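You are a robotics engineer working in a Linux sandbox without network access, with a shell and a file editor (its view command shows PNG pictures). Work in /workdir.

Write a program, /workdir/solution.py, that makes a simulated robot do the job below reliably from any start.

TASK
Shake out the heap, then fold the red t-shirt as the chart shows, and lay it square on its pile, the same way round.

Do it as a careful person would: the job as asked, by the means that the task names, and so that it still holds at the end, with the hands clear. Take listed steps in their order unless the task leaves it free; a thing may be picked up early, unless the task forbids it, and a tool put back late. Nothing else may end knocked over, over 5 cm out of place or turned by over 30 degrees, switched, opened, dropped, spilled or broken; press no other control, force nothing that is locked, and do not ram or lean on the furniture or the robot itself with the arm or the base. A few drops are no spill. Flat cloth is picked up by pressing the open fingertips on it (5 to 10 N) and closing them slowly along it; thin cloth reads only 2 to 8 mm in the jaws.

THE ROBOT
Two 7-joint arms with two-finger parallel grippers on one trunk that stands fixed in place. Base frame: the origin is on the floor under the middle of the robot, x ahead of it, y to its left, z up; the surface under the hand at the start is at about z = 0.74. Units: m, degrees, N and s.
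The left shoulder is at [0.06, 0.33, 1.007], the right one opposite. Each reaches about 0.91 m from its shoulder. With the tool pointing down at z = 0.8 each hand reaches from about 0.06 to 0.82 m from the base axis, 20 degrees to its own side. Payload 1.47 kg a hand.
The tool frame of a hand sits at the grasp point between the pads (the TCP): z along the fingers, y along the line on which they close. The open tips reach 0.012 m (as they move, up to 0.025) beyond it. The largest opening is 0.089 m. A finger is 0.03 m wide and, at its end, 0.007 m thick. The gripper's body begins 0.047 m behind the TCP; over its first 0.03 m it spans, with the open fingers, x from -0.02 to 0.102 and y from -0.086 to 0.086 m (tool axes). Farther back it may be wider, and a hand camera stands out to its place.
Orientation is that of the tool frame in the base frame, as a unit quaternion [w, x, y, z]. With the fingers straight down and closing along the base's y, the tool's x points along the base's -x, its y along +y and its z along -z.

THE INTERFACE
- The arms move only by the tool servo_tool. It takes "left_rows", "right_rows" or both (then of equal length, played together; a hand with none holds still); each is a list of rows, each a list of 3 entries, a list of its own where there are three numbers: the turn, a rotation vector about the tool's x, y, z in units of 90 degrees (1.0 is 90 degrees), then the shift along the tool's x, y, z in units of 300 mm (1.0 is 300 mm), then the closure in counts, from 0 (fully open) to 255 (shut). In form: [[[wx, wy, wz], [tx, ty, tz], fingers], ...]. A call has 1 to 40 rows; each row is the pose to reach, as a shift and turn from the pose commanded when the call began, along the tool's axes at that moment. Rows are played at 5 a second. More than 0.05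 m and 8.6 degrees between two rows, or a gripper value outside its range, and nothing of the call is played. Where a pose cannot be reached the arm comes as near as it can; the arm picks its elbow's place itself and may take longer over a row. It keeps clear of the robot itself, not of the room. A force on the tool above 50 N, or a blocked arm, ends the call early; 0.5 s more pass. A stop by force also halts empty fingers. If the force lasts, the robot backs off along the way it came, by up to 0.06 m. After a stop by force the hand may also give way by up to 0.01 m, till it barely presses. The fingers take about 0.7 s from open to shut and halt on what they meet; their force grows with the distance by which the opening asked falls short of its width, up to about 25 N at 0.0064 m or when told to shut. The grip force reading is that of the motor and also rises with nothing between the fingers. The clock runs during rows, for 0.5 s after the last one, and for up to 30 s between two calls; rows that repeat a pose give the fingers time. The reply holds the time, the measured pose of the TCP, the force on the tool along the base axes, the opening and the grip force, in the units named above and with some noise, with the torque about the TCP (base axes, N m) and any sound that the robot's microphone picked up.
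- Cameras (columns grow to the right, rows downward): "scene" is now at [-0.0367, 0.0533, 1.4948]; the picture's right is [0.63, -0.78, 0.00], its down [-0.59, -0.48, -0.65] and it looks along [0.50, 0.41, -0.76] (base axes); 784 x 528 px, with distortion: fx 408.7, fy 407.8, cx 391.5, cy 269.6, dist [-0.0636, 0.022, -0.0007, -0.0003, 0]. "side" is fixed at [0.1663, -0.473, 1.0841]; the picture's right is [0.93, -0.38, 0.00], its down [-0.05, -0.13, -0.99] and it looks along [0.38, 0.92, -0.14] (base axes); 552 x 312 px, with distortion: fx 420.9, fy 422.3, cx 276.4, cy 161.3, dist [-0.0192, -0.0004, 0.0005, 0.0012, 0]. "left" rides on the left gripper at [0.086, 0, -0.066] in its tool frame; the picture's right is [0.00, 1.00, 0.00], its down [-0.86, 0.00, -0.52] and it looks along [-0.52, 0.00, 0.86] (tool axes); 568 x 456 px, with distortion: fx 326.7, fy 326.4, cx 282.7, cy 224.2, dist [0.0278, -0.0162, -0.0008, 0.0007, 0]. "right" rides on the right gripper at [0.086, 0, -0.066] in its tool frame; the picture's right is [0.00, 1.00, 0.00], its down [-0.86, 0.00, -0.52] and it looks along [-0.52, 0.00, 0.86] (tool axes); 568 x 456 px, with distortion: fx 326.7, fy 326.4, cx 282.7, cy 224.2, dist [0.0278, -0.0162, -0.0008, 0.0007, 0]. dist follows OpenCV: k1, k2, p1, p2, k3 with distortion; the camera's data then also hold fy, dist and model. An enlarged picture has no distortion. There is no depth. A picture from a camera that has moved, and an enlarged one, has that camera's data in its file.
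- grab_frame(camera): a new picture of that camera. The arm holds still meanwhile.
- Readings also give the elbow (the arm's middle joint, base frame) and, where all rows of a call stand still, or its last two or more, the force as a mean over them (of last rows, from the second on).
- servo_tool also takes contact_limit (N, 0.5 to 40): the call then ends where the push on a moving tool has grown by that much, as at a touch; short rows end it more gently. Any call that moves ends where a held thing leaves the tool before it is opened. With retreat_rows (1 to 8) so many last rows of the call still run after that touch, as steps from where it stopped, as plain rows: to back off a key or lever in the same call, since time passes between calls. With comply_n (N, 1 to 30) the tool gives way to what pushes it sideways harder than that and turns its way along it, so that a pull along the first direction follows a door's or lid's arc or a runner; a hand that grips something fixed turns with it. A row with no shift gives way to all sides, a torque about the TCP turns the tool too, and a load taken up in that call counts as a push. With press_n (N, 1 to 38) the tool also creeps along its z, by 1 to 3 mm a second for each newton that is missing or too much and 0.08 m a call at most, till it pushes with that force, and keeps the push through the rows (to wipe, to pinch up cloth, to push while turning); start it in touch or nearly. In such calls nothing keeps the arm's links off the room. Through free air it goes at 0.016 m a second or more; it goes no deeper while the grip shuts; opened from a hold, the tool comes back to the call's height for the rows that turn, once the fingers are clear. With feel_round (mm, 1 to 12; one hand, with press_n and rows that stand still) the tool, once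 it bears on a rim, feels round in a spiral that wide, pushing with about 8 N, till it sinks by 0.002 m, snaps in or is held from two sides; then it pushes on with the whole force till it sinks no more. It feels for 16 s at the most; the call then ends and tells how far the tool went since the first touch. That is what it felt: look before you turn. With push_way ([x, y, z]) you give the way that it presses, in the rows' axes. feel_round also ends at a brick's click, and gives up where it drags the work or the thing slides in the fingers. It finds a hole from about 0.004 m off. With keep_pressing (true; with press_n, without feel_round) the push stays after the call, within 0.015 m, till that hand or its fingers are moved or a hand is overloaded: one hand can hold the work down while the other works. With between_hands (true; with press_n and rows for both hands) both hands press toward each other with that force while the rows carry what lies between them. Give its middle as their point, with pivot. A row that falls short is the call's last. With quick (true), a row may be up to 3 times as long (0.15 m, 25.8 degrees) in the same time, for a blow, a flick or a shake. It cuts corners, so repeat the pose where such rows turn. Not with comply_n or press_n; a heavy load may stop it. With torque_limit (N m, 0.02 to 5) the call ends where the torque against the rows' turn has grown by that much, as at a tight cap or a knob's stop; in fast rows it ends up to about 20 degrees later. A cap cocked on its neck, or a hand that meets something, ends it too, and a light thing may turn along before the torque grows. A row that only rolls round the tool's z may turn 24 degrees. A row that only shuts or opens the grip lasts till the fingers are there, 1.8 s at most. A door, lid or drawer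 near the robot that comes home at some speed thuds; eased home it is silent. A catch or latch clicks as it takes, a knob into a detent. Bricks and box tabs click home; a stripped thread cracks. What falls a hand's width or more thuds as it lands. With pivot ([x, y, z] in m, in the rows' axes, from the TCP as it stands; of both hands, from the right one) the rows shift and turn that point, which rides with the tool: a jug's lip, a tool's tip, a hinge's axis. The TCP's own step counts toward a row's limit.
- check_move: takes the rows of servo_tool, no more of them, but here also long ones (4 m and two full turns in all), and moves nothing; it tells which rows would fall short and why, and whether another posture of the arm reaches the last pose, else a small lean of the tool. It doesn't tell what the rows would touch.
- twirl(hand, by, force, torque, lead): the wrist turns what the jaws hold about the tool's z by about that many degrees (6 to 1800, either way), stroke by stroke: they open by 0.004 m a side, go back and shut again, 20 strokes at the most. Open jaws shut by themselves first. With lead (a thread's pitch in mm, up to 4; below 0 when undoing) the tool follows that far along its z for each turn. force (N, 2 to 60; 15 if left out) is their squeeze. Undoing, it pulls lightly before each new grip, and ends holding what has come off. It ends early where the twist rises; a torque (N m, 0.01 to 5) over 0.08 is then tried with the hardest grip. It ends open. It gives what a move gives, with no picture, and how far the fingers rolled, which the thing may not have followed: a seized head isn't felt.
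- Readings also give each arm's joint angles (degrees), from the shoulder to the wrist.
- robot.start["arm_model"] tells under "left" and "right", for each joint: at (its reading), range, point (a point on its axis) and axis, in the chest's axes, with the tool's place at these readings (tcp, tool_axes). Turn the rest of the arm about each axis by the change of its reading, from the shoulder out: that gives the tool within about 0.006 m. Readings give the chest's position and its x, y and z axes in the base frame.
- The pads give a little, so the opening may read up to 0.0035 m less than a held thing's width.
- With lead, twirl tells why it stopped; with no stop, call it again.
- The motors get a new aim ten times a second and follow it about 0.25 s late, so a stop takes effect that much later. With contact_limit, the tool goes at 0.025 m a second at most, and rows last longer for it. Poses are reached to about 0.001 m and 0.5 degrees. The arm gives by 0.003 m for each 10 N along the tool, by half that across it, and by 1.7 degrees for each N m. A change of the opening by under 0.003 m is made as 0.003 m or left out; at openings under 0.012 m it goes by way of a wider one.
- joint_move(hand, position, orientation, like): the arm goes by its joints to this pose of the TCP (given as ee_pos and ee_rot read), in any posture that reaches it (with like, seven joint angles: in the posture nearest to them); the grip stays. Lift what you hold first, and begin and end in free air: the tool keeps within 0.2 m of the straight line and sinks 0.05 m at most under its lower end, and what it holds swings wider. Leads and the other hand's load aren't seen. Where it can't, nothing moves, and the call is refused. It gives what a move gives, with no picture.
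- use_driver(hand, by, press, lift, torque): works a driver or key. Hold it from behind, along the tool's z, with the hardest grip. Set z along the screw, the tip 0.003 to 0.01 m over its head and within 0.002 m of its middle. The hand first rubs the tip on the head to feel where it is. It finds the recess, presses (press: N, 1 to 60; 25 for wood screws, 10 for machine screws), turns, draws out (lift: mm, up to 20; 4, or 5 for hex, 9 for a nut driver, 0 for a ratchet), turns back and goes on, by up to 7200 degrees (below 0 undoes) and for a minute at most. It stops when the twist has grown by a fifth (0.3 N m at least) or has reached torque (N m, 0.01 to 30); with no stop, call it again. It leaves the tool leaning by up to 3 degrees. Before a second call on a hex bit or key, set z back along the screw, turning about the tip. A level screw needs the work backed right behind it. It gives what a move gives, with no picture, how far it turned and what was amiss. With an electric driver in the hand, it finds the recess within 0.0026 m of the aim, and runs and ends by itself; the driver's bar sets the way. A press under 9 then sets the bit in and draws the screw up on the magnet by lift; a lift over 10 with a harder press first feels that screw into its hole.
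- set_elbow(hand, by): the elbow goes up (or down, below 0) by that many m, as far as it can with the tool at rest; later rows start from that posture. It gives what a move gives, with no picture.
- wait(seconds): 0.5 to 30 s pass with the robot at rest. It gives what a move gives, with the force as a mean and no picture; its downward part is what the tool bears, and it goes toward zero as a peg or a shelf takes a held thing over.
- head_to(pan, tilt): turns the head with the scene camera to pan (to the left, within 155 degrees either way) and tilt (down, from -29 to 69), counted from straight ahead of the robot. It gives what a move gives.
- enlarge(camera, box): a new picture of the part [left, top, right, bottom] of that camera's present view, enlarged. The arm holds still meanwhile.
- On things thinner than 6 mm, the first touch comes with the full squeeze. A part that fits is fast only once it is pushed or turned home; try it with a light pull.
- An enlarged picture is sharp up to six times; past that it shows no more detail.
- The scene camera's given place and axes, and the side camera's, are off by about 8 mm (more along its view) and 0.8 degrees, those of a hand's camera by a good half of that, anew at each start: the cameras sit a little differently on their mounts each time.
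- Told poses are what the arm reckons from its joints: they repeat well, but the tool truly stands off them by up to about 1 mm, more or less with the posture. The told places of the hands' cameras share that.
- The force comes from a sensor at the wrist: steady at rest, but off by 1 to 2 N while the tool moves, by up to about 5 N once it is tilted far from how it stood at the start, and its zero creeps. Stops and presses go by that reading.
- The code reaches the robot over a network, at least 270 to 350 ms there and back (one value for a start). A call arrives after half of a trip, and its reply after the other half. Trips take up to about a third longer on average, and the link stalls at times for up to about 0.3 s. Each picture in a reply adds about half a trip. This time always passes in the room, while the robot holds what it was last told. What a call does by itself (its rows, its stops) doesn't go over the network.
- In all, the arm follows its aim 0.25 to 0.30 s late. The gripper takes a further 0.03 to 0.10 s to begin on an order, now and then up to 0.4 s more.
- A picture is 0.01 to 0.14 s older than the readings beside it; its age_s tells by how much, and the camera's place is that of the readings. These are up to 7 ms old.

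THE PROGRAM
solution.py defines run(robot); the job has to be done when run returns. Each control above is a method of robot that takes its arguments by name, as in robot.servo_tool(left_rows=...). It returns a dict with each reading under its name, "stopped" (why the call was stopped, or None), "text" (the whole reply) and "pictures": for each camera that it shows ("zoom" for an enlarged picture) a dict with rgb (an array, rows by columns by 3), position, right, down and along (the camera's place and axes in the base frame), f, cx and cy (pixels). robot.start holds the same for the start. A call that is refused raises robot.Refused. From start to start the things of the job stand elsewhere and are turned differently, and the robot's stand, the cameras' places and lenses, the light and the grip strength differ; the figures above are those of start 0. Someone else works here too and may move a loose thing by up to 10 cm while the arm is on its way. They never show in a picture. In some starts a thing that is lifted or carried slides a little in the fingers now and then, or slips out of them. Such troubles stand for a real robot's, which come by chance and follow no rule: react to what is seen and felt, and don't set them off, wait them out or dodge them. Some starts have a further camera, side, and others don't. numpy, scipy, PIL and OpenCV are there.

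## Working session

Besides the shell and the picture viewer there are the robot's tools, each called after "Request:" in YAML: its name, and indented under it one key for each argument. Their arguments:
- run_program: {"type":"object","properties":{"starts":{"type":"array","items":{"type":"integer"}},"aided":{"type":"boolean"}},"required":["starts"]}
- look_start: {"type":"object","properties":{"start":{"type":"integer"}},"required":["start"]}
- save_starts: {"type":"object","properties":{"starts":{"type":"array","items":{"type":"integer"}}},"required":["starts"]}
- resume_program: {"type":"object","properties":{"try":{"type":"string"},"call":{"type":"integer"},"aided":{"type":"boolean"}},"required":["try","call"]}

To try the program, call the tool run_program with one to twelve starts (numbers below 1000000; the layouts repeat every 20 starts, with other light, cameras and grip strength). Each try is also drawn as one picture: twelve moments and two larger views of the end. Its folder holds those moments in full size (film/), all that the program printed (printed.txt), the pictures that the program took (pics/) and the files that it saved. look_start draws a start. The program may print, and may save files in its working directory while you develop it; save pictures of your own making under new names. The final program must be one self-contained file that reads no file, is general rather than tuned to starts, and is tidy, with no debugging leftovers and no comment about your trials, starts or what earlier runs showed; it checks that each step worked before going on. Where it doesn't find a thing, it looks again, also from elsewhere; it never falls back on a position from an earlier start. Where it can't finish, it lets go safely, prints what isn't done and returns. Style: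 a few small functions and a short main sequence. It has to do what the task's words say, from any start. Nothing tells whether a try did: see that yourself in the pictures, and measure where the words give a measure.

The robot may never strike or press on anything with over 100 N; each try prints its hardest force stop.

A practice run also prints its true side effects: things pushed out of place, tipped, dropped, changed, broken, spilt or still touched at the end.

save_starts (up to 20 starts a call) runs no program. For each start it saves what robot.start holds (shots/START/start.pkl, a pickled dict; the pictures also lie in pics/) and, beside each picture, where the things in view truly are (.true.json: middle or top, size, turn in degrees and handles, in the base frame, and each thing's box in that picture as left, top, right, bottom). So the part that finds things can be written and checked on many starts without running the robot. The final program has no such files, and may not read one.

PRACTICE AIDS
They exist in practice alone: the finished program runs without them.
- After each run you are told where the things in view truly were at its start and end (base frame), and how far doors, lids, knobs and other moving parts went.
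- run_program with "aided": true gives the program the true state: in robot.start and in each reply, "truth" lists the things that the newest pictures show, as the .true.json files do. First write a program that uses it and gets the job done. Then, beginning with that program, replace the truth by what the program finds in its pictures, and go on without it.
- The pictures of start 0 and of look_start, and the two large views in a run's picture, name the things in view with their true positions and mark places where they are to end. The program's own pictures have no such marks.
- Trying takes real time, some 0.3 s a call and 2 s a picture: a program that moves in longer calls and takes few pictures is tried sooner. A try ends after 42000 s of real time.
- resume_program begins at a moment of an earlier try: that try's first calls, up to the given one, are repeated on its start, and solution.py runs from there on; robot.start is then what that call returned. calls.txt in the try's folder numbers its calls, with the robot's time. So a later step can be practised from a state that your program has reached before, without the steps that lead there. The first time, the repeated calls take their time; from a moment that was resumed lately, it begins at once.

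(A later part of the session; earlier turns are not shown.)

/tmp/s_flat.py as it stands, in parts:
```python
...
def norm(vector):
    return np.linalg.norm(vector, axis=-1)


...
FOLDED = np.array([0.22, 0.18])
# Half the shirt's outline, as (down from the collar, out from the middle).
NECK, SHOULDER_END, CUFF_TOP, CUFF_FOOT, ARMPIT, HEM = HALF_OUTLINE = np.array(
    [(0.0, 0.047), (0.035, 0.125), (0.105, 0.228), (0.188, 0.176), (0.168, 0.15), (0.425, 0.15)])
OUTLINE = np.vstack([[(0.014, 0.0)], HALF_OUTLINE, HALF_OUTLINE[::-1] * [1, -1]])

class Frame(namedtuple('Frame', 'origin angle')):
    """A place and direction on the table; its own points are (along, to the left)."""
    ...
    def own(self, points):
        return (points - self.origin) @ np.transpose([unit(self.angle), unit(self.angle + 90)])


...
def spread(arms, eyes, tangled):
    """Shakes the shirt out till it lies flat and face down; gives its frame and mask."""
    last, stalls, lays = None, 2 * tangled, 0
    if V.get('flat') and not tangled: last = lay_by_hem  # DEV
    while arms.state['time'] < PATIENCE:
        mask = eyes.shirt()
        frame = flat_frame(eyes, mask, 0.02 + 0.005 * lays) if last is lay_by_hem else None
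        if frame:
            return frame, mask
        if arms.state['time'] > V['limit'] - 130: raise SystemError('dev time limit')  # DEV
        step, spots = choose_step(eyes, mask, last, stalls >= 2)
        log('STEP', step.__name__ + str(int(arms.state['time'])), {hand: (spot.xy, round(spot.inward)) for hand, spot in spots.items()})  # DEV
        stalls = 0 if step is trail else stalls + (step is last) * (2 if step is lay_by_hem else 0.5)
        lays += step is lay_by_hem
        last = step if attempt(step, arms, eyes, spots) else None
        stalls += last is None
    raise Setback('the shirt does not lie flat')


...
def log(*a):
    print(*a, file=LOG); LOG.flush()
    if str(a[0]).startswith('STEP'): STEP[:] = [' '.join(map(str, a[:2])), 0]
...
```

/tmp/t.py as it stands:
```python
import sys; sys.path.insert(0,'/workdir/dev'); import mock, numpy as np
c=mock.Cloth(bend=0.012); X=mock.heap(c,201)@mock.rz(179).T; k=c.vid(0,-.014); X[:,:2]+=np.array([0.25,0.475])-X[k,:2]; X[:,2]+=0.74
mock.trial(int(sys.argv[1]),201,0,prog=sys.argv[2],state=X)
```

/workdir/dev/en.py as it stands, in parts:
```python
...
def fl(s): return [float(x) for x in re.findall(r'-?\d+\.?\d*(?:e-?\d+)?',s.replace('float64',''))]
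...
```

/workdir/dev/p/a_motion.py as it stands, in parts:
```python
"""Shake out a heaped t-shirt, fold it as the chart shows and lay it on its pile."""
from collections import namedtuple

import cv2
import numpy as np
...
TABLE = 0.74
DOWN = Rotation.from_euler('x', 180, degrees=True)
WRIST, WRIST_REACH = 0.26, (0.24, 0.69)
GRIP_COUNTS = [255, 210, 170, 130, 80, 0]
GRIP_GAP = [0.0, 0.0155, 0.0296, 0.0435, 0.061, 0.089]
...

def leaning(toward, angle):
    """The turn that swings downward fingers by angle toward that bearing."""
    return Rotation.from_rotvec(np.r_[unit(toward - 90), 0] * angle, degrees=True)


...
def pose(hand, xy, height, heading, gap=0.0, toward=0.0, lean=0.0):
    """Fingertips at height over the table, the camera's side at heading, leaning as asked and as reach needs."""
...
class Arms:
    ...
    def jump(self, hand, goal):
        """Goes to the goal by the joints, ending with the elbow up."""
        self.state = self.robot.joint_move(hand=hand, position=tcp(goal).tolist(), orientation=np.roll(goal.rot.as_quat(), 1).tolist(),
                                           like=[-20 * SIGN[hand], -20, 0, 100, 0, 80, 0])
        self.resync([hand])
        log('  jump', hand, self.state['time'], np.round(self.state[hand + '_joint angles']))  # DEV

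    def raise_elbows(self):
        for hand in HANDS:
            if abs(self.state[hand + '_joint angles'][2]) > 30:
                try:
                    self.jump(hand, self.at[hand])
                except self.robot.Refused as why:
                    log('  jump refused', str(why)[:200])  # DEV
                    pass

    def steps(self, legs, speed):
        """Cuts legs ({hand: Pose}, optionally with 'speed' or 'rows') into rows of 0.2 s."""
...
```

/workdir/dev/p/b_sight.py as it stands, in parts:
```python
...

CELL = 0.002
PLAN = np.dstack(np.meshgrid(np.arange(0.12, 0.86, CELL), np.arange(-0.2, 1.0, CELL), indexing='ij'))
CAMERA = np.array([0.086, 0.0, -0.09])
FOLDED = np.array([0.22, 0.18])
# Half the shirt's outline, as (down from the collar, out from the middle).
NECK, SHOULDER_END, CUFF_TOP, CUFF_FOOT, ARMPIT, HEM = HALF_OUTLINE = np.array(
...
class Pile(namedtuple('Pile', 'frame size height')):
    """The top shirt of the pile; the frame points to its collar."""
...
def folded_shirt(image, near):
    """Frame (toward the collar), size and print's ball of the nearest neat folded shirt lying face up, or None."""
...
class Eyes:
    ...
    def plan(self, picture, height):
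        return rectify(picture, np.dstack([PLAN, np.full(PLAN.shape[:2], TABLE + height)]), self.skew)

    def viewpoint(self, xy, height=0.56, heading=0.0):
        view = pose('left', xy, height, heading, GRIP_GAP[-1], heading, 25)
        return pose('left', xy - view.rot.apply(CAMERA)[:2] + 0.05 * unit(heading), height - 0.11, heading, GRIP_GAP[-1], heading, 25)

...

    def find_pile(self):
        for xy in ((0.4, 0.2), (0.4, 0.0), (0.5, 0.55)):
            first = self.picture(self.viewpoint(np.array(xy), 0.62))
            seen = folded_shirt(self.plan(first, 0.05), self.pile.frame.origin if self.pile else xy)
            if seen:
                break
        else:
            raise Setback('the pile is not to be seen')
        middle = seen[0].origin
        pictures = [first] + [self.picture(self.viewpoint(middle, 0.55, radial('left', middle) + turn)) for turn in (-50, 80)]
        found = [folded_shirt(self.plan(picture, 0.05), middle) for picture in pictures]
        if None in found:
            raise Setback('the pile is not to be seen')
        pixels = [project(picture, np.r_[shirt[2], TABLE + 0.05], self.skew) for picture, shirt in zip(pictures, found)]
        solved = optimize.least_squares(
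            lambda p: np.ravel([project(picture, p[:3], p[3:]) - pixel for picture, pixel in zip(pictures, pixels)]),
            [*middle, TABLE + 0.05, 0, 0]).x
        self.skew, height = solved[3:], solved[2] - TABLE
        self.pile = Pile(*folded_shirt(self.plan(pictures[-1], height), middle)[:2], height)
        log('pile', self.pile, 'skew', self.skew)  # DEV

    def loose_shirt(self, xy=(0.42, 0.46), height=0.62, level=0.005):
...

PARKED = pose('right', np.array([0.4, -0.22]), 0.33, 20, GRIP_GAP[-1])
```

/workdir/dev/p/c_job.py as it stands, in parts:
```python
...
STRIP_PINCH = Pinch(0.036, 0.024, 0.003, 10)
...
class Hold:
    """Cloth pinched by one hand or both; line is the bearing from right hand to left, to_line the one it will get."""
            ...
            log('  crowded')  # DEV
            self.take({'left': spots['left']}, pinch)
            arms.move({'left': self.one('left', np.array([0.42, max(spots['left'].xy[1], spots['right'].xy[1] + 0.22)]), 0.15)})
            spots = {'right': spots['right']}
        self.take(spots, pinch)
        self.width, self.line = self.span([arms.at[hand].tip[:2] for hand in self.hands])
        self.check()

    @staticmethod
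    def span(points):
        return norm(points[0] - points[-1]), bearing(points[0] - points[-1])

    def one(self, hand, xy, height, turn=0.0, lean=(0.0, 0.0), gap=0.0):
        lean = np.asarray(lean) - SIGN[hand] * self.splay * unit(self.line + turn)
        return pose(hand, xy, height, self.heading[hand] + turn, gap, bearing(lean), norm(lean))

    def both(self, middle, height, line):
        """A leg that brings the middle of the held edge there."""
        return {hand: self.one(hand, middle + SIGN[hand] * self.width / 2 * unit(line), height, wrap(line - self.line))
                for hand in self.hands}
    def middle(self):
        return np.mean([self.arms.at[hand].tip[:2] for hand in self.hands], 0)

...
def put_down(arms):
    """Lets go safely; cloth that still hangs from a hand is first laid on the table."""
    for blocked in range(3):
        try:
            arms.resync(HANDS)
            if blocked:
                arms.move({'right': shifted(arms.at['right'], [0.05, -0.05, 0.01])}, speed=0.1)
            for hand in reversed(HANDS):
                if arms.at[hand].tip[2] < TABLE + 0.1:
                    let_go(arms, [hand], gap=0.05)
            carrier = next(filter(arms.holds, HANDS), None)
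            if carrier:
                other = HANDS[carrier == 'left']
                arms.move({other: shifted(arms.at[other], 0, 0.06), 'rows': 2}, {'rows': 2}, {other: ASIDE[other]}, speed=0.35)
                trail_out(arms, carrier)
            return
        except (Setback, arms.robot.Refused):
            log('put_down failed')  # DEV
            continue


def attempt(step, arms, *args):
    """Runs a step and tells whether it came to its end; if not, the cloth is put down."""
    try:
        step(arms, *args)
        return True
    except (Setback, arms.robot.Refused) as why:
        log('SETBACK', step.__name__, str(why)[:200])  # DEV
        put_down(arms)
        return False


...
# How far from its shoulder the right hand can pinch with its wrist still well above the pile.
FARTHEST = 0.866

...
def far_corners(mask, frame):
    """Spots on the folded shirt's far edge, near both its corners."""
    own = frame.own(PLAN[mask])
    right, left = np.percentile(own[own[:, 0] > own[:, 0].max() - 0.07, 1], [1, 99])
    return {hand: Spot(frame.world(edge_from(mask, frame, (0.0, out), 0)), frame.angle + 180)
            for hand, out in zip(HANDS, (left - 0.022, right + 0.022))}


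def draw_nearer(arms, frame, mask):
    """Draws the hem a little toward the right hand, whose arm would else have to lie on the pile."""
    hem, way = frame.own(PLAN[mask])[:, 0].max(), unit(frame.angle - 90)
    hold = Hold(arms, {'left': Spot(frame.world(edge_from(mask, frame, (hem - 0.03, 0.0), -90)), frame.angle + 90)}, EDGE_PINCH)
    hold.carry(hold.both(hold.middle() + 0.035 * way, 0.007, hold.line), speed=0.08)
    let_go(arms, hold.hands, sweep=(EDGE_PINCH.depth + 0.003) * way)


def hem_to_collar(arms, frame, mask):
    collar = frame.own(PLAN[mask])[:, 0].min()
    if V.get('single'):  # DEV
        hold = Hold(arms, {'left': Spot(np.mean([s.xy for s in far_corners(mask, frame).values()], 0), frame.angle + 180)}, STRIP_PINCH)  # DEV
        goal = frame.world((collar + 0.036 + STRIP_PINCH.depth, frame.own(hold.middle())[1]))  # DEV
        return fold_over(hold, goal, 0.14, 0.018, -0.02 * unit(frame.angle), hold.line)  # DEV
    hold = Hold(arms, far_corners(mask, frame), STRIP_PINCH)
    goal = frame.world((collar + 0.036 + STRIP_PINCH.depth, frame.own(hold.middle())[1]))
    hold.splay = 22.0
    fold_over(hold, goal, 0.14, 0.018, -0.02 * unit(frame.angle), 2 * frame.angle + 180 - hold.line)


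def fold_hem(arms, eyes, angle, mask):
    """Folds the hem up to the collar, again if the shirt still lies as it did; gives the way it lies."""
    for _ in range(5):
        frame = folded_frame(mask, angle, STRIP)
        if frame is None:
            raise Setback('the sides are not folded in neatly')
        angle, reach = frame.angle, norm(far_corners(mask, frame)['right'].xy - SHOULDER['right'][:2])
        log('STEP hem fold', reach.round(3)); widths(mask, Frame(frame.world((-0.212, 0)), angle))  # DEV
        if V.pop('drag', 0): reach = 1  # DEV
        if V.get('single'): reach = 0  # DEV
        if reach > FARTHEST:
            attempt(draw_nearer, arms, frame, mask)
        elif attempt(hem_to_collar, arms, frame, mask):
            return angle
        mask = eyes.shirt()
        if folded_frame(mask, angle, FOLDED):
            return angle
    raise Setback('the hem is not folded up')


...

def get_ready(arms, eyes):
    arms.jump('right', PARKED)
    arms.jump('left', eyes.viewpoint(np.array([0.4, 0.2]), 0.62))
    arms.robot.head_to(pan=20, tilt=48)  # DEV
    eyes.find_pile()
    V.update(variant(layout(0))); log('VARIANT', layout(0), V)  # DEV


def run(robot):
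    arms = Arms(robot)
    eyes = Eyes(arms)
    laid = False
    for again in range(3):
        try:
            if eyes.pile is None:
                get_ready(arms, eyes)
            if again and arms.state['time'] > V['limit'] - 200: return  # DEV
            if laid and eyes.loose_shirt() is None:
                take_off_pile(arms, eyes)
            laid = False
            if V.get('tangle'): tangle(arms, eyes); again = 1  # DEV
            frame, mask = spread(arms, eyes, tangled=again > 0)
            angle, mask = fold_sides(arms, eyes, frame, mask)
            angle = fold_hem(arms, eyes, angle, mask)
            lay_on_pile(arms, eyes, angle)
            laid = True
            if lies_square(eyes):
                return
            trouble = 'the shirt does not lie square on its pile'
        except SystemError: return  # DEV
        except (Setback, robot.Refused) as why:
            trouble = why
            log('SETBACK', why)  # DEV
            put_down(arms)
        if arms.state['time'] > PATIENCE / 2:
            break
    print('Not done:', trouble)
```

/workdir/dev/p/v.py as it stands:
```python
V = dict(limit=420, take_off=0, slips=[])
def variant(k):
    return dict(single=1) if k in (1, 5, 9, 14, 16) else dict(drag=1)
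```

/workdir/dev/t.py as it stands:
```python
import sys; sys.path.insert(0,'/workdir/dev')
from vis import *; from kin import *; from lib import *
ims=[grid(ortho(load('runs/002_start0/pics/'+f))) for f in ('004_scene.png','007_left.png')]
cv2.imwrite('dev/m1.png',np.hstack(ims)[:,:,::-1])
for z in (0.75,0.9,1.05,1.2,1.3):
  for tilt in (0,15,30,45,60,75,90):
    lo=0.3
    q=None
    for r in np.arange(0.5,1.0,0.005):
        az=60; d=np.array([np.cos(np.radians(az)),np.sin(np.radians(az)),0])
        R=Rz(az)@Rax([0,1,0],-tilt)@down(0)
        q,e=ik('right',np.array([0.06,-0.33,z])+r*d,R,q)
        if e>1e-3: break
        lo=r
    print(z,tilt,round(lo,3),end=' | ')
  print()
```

View /workdir/dev/m1.png

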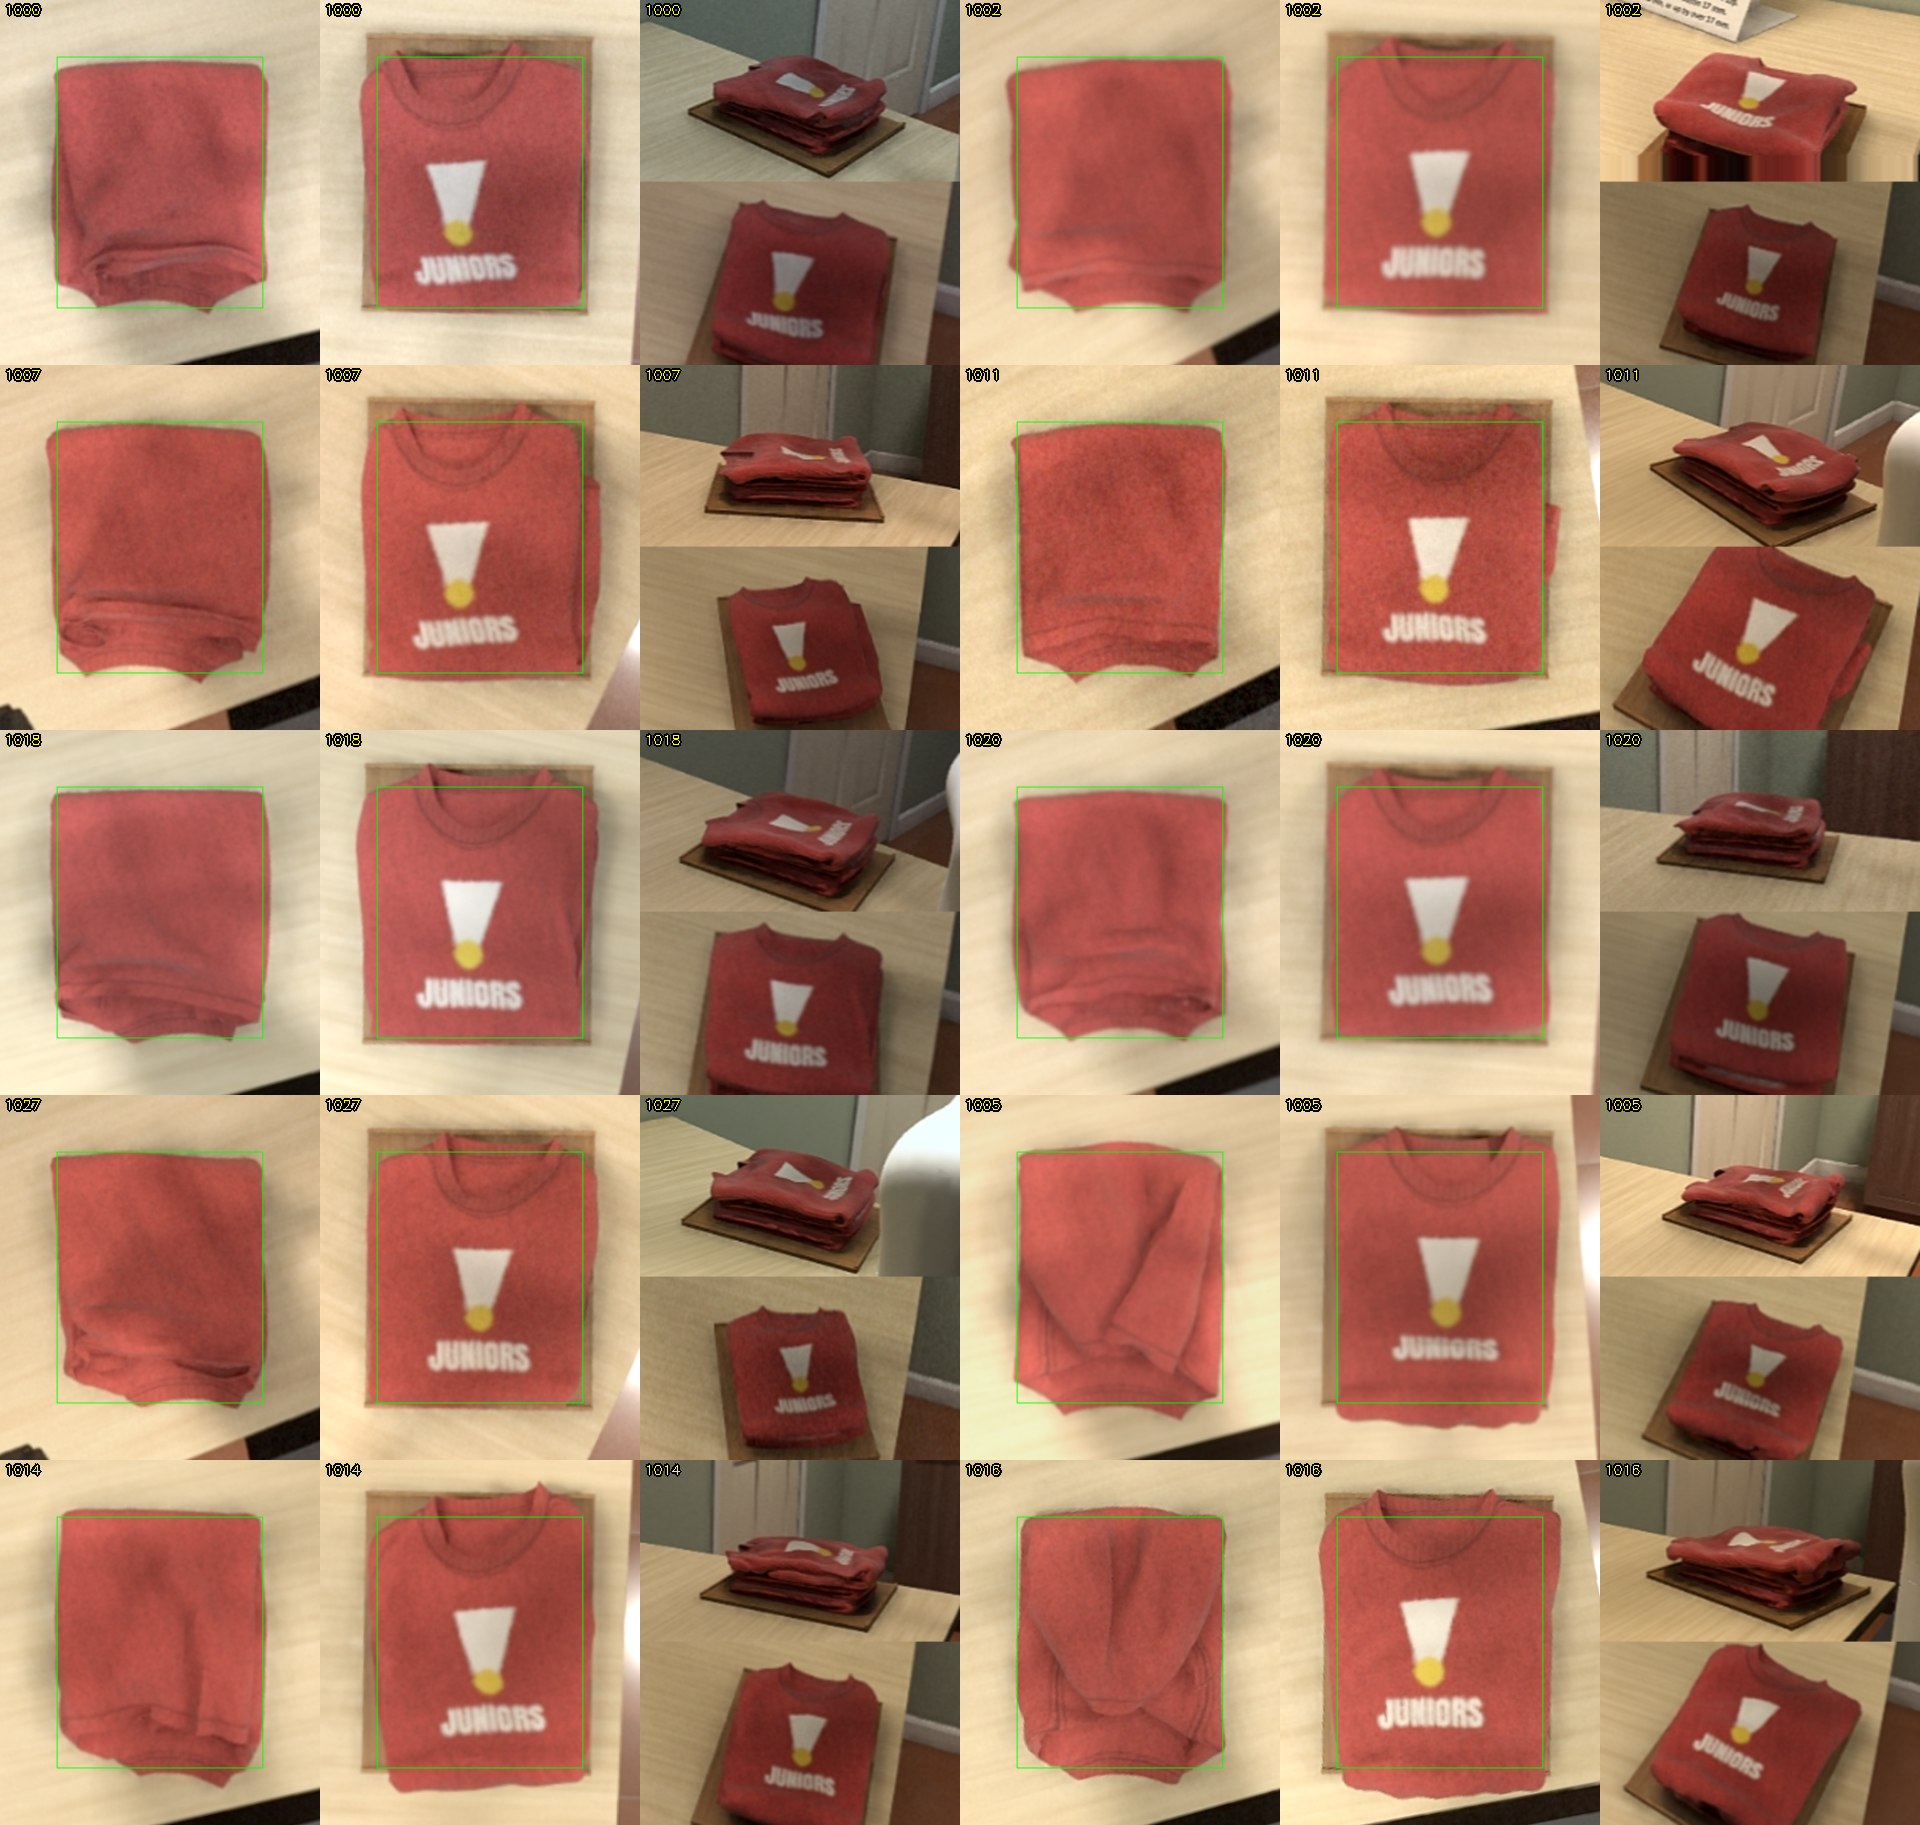

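```bash
cd /workdir; cat > dev/nk2.py <<'E'
import sys; sys.path.insert(0,'/workdir/dev')
from en import *
r=lambda x:(np.array(x)*1000).round().astype(int).tolist()
for run in sys.argv[1:]:
  for d in sorted(glob.glob(f'runs/{run}_start*'),key=lambda d:int(d.split('start')[1])):
    out=[]; neck=None; F=None; first=True; sk=None
    for l in open(d+'/log.txt'):
        m=re.match(r'\s+truth (\[\[.*?\]\]) neck (\[.*?\]).*corners (.*)',l)
        if m: neck=np.array(eval(m[2]))[:2]; oc=np.array(eval(m[1]))[:,:2]; cor=eval(m[3])
        if l.startswith('STEP side'):
            v=fl(l[12:]); F=Frame(np.array(v[:2]),v[2]); out.append(f"side{l.split()[2]} neck{r(F.own(neck)[1])} line{r(v[-1])}"+(f" hem{r(F.own(oc[:2])[:,1])}" if l.split()[2]=='1' else ''))
        if l.startswith('   widths') and F is not None:
            w=fl(l.split('ends')[0]); 
            if w[0]==1: wl=w[1:]
            else: wr=w[1:]; last=(int(np.median(wl[2:6])),int(np.median(wr[2:6])))
        if l.startswith('folded') and F is not None:
            v=fl(l); G=Frame(np.array(v[:2]),v[2])
            if first: out.append(f"chest{last} neckF{r(F.own(neck)[1])}"); first=False
            out.append(f"{'S' if v[3]>0.3 else 'P'}{r(G.own(neck)[1])}")
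        if l.startswith('on pile'):
            c=np.array(cor)[:,:2]; p=fl(pl); P=Frame(np.array(p[:2]),p[2]); out.append(f"END neck{r(P.own(neck)[1]-P.own(c)[:,1].mean())}"); break
        if l.startswith('pile '): pl=l
    print(run,d.split('start')[1],' '.join(out))
E
python3 dev/nk2.py 016 017 018 | cut -c1-200
```

```text
016 81 side1 neck5 line86 hem[169, -148] side-1 neck3 line86 chest(86, 85) neckF-8 S1 P0 END neck6
016 84 side1 neck2 line86 hem[173, -148] side-1 neck7 line86 chest(85, 90) neckF8 S-1 P-3 END neck5
016 85 side1 neck-4 line86 hem[148, -166] side-1 neck-3 line88 chest(83, 89) neckF6 S-2 P-5 END neck-1
016 87 side1 neck-6 line86 hem[164, -153] side-1 neck-6 line88 chest(83, 93) neckF-6 S-10 P-13 P-8 END neck-13
016 88 side1 neck1 line86 hem[167, -149] side-1 neck2 line84 chest(88, 85) neckF1 S-6 P-10 END neck-8
016 89 side1 neck-1 line86 hem[163, -147] side-1 neck-1 line84 chest(89, 94) neckF-3 S2 P2 END neck5
016 91 side1 neck14 line86 hem[153, -168] side-1 neck16 line85 chest(88, 94) neckF6 S17 P11 END neck2
016 92 side1 neck-2 line86 hem[168, -157] side-1 neck1 line87 chest(83, 92) neckF1 S5 P3 P4 END neck3
016 94 side1 neck-1 line86 hem[158, -144] side-1 neck-1 line86 chest(85, 84) neckF9 S-6 P-9 END neck-4
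016 96 side1 neck0 line86 hem[157, -144] side-1 neck1 line86 chest(87, 95) neckF3 S-5 P-11 END neck-7
016 97 side1 neck4 line86 hem[151, -169] side-1 neck4 line86 chest(86, 88) neckF0 S5 P1 END neck5
016 98 side1 neck0 line86 hem[159, -149] side-1 neck1 line85 chest(87, 86) neckF-6 S0 P-4 P82
017 100 side1 neck-9 line86 hem[157, -156] side-1 neck-9 line85 chest(85, 78) neckF5 S-13 S-13 S-13 S-12 S-12 S-11 side1 neck-10 line86 hem[140, -149] side-1 neck-9 line86 S-4 P-10 END neck4
017 102 side1 neck-8 line86 hem[160, -150] side-1 neck-8 line83 chest(91, 85) neckF-8 S-15 P-15 P-14 END neck-9
017 103 side1 neck-14 line86 hem[153, -164] side-1 neck-16 line90 chest(77, 92) neckF-14 S-6 P-14 END neck-14
017 105 
017 106 side1 neck6 line86 hem[152, -165] side-1 neck7 line89 chest(80, 83) neckF-4 S9 P7 END neck10
017 107 side1 neck0 line86 hem[162, -150] side-1 neck-1 line89 chest(80, 92) neckF-4 S4 P2 END neck14
017 109 side1 neck-6 line86 hem[170, -153] side-1 neck-4 line86 chest(86, 84) neckF-11 S-9 P-9 END neck6
017 110 
017 111 side1 neck-12 line86 hem[151, -168] side-1 neck-12 line85 chest(87, 89) neckF-13 S-11 P-13 P-13 side1 neck-10 line86 hem[157, -162] side-1 neck-10 line88 S1 P-7 END neck-2
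017 113 side1 neck7 line86 hem[166, -150] side-1 neck6 line86 chest(85, 90) neckF1 S0 P0 END neck0
017 114 side1 neck-5 line86 hem[149, -150] side-1 neck-4 line86 chest(85, 82) neckF-13 S-8 P-3 END neck-4
017 118 side1 neck6 line86 hem[163, -141] side-1 neck4 line85 chest(88, 89) neckF6 S1 P-2 P-13 side1 neck5 line86 hem[160, -140] side-1 neck3 line86 S5 S4 S4 S4 S4 S4
018 1000 side1 neck5 line86 hem[169, -142] side-1 neck4 line86 chest(84, 91) neckF-6 S10 S6 S6 P8 END neck16
018 1001 side1 neck-1 line86 hem[176, -142] side-1 neck-2 line86 chest(86, 90) neckF16 S-4 P-4 END neck-1
018 1002 side1 neck-6 line86 hem[156, -153] side-1 neck-4 line85 chest(88, 90) neckF15 S-9 S-8 S-8 P-7 END neck-8
018 1005 side1 neck-1 line86 hem[157, -153] side-1 neck1 line86 chest(86, 87) neckF-3 S-2 P-2 END neck-14
018 1007 side1 neck3 line86 hem[171, -151] side-1 neck4 line87 chest(83, 87) neckF0 S5 S6 S6 P15 END neck9
018 1009 side1 neck2 line86 hem[171, -149] side-1 neck2 line85 chest(87, 91) neckF17 S1 P-2 END neck0
018 1011 side1 neck-9 line86 hem[167, -151] side-1 neck-7 line87 chest(85, 87) neckF-7 S-7 S-9 S-9 P-10 END neck-10
018 1014 side1 neck-12 line86 hem[147, -161] side-1 neck-12 line85 chest(87, 87) neckF1 S-15 P-11 END neck-10
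018 1016 side1 neck-2 line86 hem[152, -145] side-1 neck0 line85 chest(88, 86) neckF-1 S0 P0 END neck12
018 1018 side1 neck-12 line86 hem[146, -151] side-1 neck-12 line88 chest(82, 91) neckF-24 S-10 S-17 S-17 P-13 END neck-8
018 1020 side1 neck-2 line86 hem[168, -151] side-1 neck-2 line86 chest(86, 92) neckF-1 S-3 S-6 S-6 P-8 END neck3
018 1027 side1 neck-12 line86 hem[153, -148] side-1 neck-15 line86 chest(85, 89) neckF-1 S-11 S-18 S-18 P-23 END neck-22
```

```bash
cd /workdir; cat > dev/hf2.py <<'E'
import re,glob,sys,numpy as np
sys.path.insert(0,'dev'); from geo import fk
fl=lambda s:[float(x) for x in re.findall(r'-?\d+\.?\d*(?:e-?\d+)?',s.replace('float64',''))]
rows=[]
for f in sorted(glob.glob('runs/01[5-9]_start*/log.txt')):
    L=open(f).read().split('\n'); reach=None; n=0; F=None
    for l in L:
        if l.startswith('folded'): F=fl(l)
        if l.startswith('STEP hem fold'): n=0; reach=fl(l)[0] if fl(l) else -1
        elif l.startswith('STEP'): reach=None
        if l.startswith('spots') and reach==-1:
            v=fl(l); a=np.radians(F[2]); p=np.array(F[:2])+v[2]*np.array([np.cos(a),np.sin(a)])+v[3]*np.array([-np.sin(a),np.cos(a)]); reach=np.linalg.norm(p-[0.06,-0.33])
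        if reach and reach>0 and l.startswith('  t') and '|r' in l and '|l' in l:
            n+=1
            if n==2:
                q=eval(re.search(r'\|r.*?q(\[[^\]]*\])',l)[1]); w=fk('right',q)[0]; rows.append((round(reach,3),round(w[4][2],3),w[4][:2].round(2).tolist(),re.search(r'\|r \[[^\]]*\] (e\d+)',l)[1],f.split('/')[1]))
for r in sorted(rows)[-22:]: print(*r)
E
python3 dev/hf2.py; grep -c "STOP\|ASTRAY" runs/018_*/log.txt | tr '\n' ' '
```

```text
0.854 0.901 [0.51, 0.1] e1 016_start85
0.857 0.908 [0.51, 0.09] e1 016_start81
0.858 0.897 [0.49, 0.11] e1 016_start98
0.859 0.895 [0.5, 0.11] e1 015_start62
0.861 0.891 [0.51, 0.1] e1 017_start113
0.861 0.896 [0.51, 0.1] e1 017_start107
0.862 0.892 [0.49, 0.11] e1 018_start1027
0.862 0.894 [0.5, 0.1] e1 015_start78
0.867 0.889 [0.51, 0.1] e1 016_start97
0.868 0.885 [0.5, 0.11] e0 017_start100
0.872 0.874 [0.49, 0.12] e1 015_start73
0.872 0.888 [0.5, 0.11] e1 017_start111
0.874 0.878 [0.5, 0.1] e1 017_start111
0.875 0.872 [0.49, 0.12] e1 016_start87
0.878 0.867 [0.5, 0.11] e1 016_start91
0.883 0.859 [0.5, 0.11] e1 017_start106
0.888 0.86 [0.49, 0.12] e11 017_start100
0.889 0.87 [0.48, 0.13] e10 017_start100
0.89 0.848 [0.5, 0.12] e14 017_start100
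0.898 0.864 [0.49, 0.13] e35 017_start118
0.898 1.33 [0.33, -0.22] e2 017_start118
0.9 0.867 [0.49, 0.13] e41 017_start118
runs/018_start1000/log.txt:0 runs/018_start1001/log.txt:0 runs/018_start1002/log.txt:0 runs/018_start1005/log.txt:0 runs/018_start1007/log.txt:0 runs/018_start1009/log.txt:0 runs/018_start1011/log.txt:0 runs/018_start1014/log.txt:0 runs/018_start1016/log.txt:0 runs/018_start1018/log.txt:0 runs/018_start1020/log.txt:0 runs/018_start1027/log.txt:0 
```

```bash
cd /workdir; cp -r dev/p dev/old/p9; python3 - <<'E'
def sub(f,a,b):
    s=open(f).read(); assert s.count(a)==1,(f,a,s.count(a)); open(f,'w').write(s.replace(a,b))
A='dev/p/a_motion.py'; B='dev/p/b_sight.py'; C='dev/p/c_job.py'
s=open(C).read(); a=s.index("    if V.get('single'):  # DEV\n        hold"); b=s.index("    hold = Hold(arms, far_corners(mask, frame), STRIP_PINCH)"); open(C,'w').write(s[:a]+s[b:])
sub(C,"        if V.pop('drag', 0): reach = 1  # DEV\n        if V.get('single'): reach = 0  # DEV\n","")
sub(C,"FARTHEST = 0.866","FARTHEST = 0.871")
sub(C,"def draw_nearer(arms, frame, mask):","def draw_nearer(arms, frame, mask, by):")
sub(C,"hold.middle() + 0.035 * way","hold.middle() + by * way")
sub(C,"attempt(draw_nearer, arms, frame, mask)","attempt(draw_nearer, arms, frame, mask, min(reach - FARTHEST + 0.02, 0.04))")
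sub(C,"""    except (Setback, arms.robot.Refused) as why:
        log('SETBACK', step.__name__, str(why)[:200])  # DEV
""","""    except (Setback, arms.robot.Refused):
        log('SETBACK', step.__name__, str(__import__('sys').exc_info()[1])[:200])  # DEV
""")
sub(A,"""                try:
                    self.jump(hand, self.at[hand])
                except self.robot.Refused as why:
                    log('  jump refused', str(why)[:200])  # DEV
                    pass
""","""                with suppress(self.robot.Refused):
                    self.jump(hand, self.at[hand])
""")
sub(A,"from collections import namedtuple\n","from collections import namedtuple\nfrom contextlib import suppress\n")
sub(A,"DOWN = Rotation","# ---------------------------------------------------------------- moving\n\nDOWN = Rotation") if False else None
sub(A,"WRIST, WRIST_REACH = 0.26, (0.24, 0.69)\n","# The wrist's distance from the fingertips, and the least and most it may be from the shoulder.\nWRIST, WRIST_REACH = 0.26, (0.24, 0.69)\n# The gripper's opening, and how far its tips reach beyond the TCP, at these closures.\n")
sub(A,"def leaning(toward, angle):","# ---------------------------------------------------------------- moving\n\ndef leaning(toward, angle):")
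sub(B,"CELL = 0.002\n","# Pictures are mapped onto this grid of points on the table.\nCELL = 0.002\n")
sub(B,"CAMERA = np.array","# The hand camera's place from the fingertips, in tool axes.\nCAMERA = np.array")
sub(B,"""    def find_pile(self):
""","""    def find_pile(self):
        \"\"\"Finds the pile; three views of its print give its height and the error of the camera's aim.\"\"\"
""")
sub(B,"""        self.skew, height = solved[3:], solved[2] - TABLE
        self.pile = Pile(*folded_shirt(self.plan(pictures[-1], height), middle)[:2], height)
""","""        self.skew, height = solved[3:], solved[2] - TABLE
        top = folded_shirt(self.plan(pictures[-1], height), middle) or found[-1]
        self.pile = Pile(*top[:2], height)
""")
sub(B,"""    def viewpoint(self, xy, height=0.56, heading=0.0):
""","""    @staticmethod
    def viewpoint(xy, height, heading=0.0):
        \"\"\"The pose from which the camera looks straight down on that place.\"\"\"
""")
sub(B,"\n\nPARKED = pose('right', np.array([0.4, -0.22]), 0.33, 20, GRIP_GAP[-1])\n","")
sub(B,"FOLDED = np.array([0.22, 0.18])\n","PARKED = pose('right', np.array([0.4, -0.22]), 0.33, 20, GRIP_GAP[-1])\nFOLDED = np.array([0.22, 0.18])\n")
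sub(C,"    print('Not done:', trouble)","    print('Not done: the shirt does not lie folded on its pile;', trouble)")
sub(C,"trouble = 'the shirt does not lie square on its pile'","trouble = 'it is not neat and square'")
sub(C,"def get_ready(arms, eyes):","# ---------------------------------------------------------------- the job\n\ndef get_ready(arms, eyes):")
open('dev/p/v.py','w').write("V = dict(limit=1500, take_off=0, slips=[])\ndef variant(k): return {}\n")
open('dev/fin.py','w').write('''import re
s=''.join(open(f'/workdir/dev/p/{n}.py').read() for n in('a_motion','b_sight','c_job'))
s=''.join(l for l in s.splitlines(True) if not l.rstrip().endswith('# DEV'))
open('/workdir/solution.py','w').write(re.sub(r'\\n{4,}','\\n\\n\\n',s).rstrip()+'\\n')
''')
E
python3 dev/fin.py; wc -l solution.py; python3 -m pyflakes solution.py 2>&1 | head; grep -nE "log\(|\bV\b|DEV|truth|note\(|peek" solution.py; awk 'length>135' solution.py | wc -l; python3 - <<'E'
import ast,builtins,re
src=open('/workdir/solution.py').read(); t=ast.parse(src)
defs={n.name for n in ast.walk(t) if isinstance(n,(ast.FunctionDef,ast.ClassDef))}|{n.id for n in ast.walk(t) if isinstance(n,ast.Name) and isinstance(n.ctx,ast.Store)}|{a.arg for n in ast.walk(t) if isinstance(n,ast.arguments) for a in n.args+n.kwonlyargs+[x for x in(n.vararg,n.kwarg) if x]}|{(a.asname or a.name) for n in ast.walk(t) if isinstance(n,(ast.Import,ast.ImportFrom)) for a in n.names}|{n.name for n in ast.walk(t) if isinstance(n,ast.ExceptHandler)}
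print('undefined',{n.id for n in ast.walk(t) if isinstance(n,ast.Name)}-defs-set(dir(builtins)))
print('unused',[d for d in defs if d and len(re.findall(r'\b'+d+r'\b',src))==1])
E
sed -n '/^def fold_hem/,$p' solution.py
```

```text
947 solution.py
python3.13: No module named pyflakes
3
undefined set()
unused ['ARMPIT', 'NECK', 'CUFF_FOOT', 'SHOULDER_END', 'run', 'CUFF_TOP']
def fold_hem(arms, eyes, angle, mask):
    """Folds the hem up to the collar, again if the shirt still lies as it did; gives the way it lies."""
    for _ in range(5):
        frame = folded_frame(mask, angle, STRIP)
        if frame is None:
            raise Setback('the sides are not folded in neatly')
        angle, reach = frame.angle, norm(far_corners(mask, frame)['right'].xy - SHOULDER['right'][:2])
        if reach > FARTHEST:
            attempt(draw_nearer, arms, frame, mask, min(reach - FARTHEST + 0.02, 0.04))
        elif attempt(hem_to_collar, arms, frame, mask):
            return angle
        mask = eyes.shirt()
        if folded_frame(mask, angle, FOLDED):
            return angle
    raise Setback('the hem is not folded up')


# ---------------------------------------------------------------- laying on the pile

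def turn_onto_pile(arms, pile, frame, mask):
    """Lifts the packet by its fold, lets the collar touch down at the pile's far edge and lays it toward the robot."""
    collar = frame.own(PLAN[mask])[:, 0].min()
    hold = Hold(arms, far_corners(mask, frame), PACKET_PINCH)
    start, inward = hold.middle(), -unit(frame.angle)
    held = frame.own(start)
    hang, line = held[0] - collar, pile.frame.angle + 180 - hold.line + frame.angle
    track = Frame(pile.frame.world((-held[0], held[1])), line - 90)

    def leg(s, height):
        return hold.both(track.world((s, 0.0)), pile.height + height, line)

    hold.carry(hold.both(start + 0.015 * inward, 0.07, hold.line), hold.both(start + 0.08 * inward, 0.19, hold.line),
               hold.both(start + 0.1 * inward, 0.31, hold.line), leg(hang + 0.01, hang + 0.055), {'rows': 2})
    hold.carry(leg(hang + 0.01, hang + 0.005), leg(0.58 * hang, 0.78 * hang), leg(0.2 * hang, 0.38 * hang), leg(0.0, 0.035), speed=0.16)
    arms.feel_down(leg(0.0, 0.03))
    let_go(arms, gap=0.04, sweep=-0.035 * unit(track.angle))


def lay_on_pile(arms, eyes, angle):
    """Turns the packet over onto the pile, again if it still lies folded on the table."""
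    for _ in range(3):
        eyes.find_pile()
        mask = eyes.shirt((0.36, 0.42), 0.5, 0.012)
        frame = folded_frame(mask, angle, FOLDED)
        if frame is None:
            raise Setback('the shirt is not folded neatly')
        if attempt(turn_onto_pile, arms, eyes.pile, frame, mask) or eyes.loose_shirt() is None:
            return
    raise Setback('the shirt is not on its pile')


def stands_out(eyes, side):
    """How far anything stands out of that side of the shirt on the pile."""
    up, out = (eyes.pile.frame.own(border(eyes.top_of_pile(side))) * [1, side]).T
    out = out[(np.abs(up) < 0.09) & (out > 0)]
    return out.max() - max(np.median(out), eyes.pile.size[1] / 2)


def lies_square(eyes):
    """Whether a neat shirt lies on top of the pile, print up, the same way round and true to its edges."""
    pile, mask = eyes.pile, eyes.top_of_pile(0)
    edges = np.percentile(pile.frame.own(PLAN[mask]), [0.3, 99.7], axis=0)
    ball = find_ball(eyes.image, mask)
    return (ball is not None and pile.frame.own(ball)[0] < 0 and np.abs(np.abs(edges) - pile.size / 2).max() < 0.023
            and max(stands_out(eyes, 1), stands_out(eyes, -1)) < 0.015)


def take_off_pile(arms, eyes):
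    """Lifts a badly laid shirt back onto the table."""
    Hold(arms, {'left': Spot(eyes.pile.frame.origin, 90.0)}, Pinch(0.05, 0.025, eyes.pile.height + 0.025, 0))
    trail_out(arms, 'left')
    eyes.find_pile()


# ---------------------------------------------------------------- the job

def get_ready(arms, eyes):
    arms.jump('right', PARKED)
    arms.jump('left', eyes.viewpoint(np.array([0.4, 0.2]), 0.62))
    eyes.find_pile()


def run(robot):
    arms = Arms(robot)
    eyes = Eyes(arms)
    laid = False
    for again in range(3):
        try:
            if eyes.pile is None:
                get_ready(arms, eyes)
            if laid and eyes.loose_shirt() is None:
                take_off_pile(arms, eyes)
            laid = False
            frame, mask = spread(arms, eyes, tangled=again > 0)
            angle, mask = fold_sides(arms, eyes, frame, mask)
            angle = fold_hem(arms, eyes, angle, mask)
            lay_on_pile(arms, eyes, angle)
            laid = True
            if lies_square(eyes):
                return
            trouble = 'it is not neat and square'
        except (Setback, robot.Refused) as why:
            trouble = why
            put_down(arms)
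        if arms.state['time'] > PATIENCE / 2:
            break
    print('Not done: the shirt does not lie folded on its pile;', trouble)
```

```bash
cd /workdir; python3 - <<'E'
def sub(f,a,b):
    s=open(f).read(); assert s.count(a)==1,(f,a,s.count(a)); open(f,'w').write(s.replace(a,b))
sub('dev/p/b_sight.py',"""# Half the shirt's outline, as (down from the collar, out from the middle).
NECK, SHOULDER_END, CUFF_TOP, CUFF_FOOT, ARMPIT, HEM = HALF_OUTLINE = np.array(
    [(0.0, 0.047), (0.035, 0.125), (0.105, 0.228), (0.188, 0.176), (0.168, 0.15), (0.425, 0.15)])
""","""# Half the shirt's outline (neck, shoulder, cuff, armpit, hem), as (down from the collar, out from the middle).
HALF_OUTLINE = np.array([(0.0, 0.047), (0.035, 0.125), (0.105, 0.228), (0.188, 0.176), (0.168, 0.15), (0.425, 0.15)])
HEM = HALF_OUTLINE[-1]
""")
E
grep -n "NECK\|CUFF_TOP\|CUFF_FOOT\|ARMPIT\|SHOULDER_END" dev/p/[abc]*.py; python3 dev/fin.py; cp solution.py dev/old/final1.py
sed "s/    last, stalls, lays = None, 2 \* tangled, 0/    last, stalls, lays = lay_by_hem, 0, 0/" solution.py > /tmp/s_flat.py; timeout 500 python3 /tmp/t.py 7 /tmp/s_flat.py 2>&1 | tail -5 | cut -c1-250; head -12 dev/tv.py
```

```text
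trial 7 201 0 {'edges_mm': [-8.0, -25.0, 13.0, 6.0], 'top': 0.831, 'neck': [0.006, 0.116], 'chest_z': 0.805, 'maxf': 2, 't': 141, 'busy': 90} real 101
"""Top views: tv.py cols width box pics..."""
import sys; sys.path.insert(0,'/workdir/dev')
from ld import *
def tv(f,box=(0.17,0.77,0.15,0.78),z=0.006,res=0.001):
    G=np.dstack(np.meshgrid(np.arange(box[1],box[0],-res),np.arange(box[3],box[2],-res),indexing='ij')); im=rectify(load(f),np.dstack([G,np.full(G.shape[:2],TABLE+z)]))[:,:,::-1].copy()
    m=np.percentile(im,97); im=np.clip(255*(im/m)**0.8*0.92,0,255).astype(np.uint8)
    for x in np.arange(-0.2,1.1,0.1):
        for y in np.arange(-0.2,1.1,0.1): cv2.circle(im,(int((box[3]-y)/res),int((box[1]-x)/res)),2,(255,80,0),-1)
    return im
if __name__=='__main__':
    fs=sys.argv[4:]; box=(0.17,0.77,0.15,0.78) if sys.argv[3]=='-' else eval(sys.argv[3])
    mont([tv(f,box[:4],*box[4:]) for f in fs],'/workdir/dev/m1.png',int(sys.argv[1]),int(sys.argv[2]),[f.replace('runs/','').replace('/pics','').replace('_left.png','').replace('start','s') for f in fs])
```

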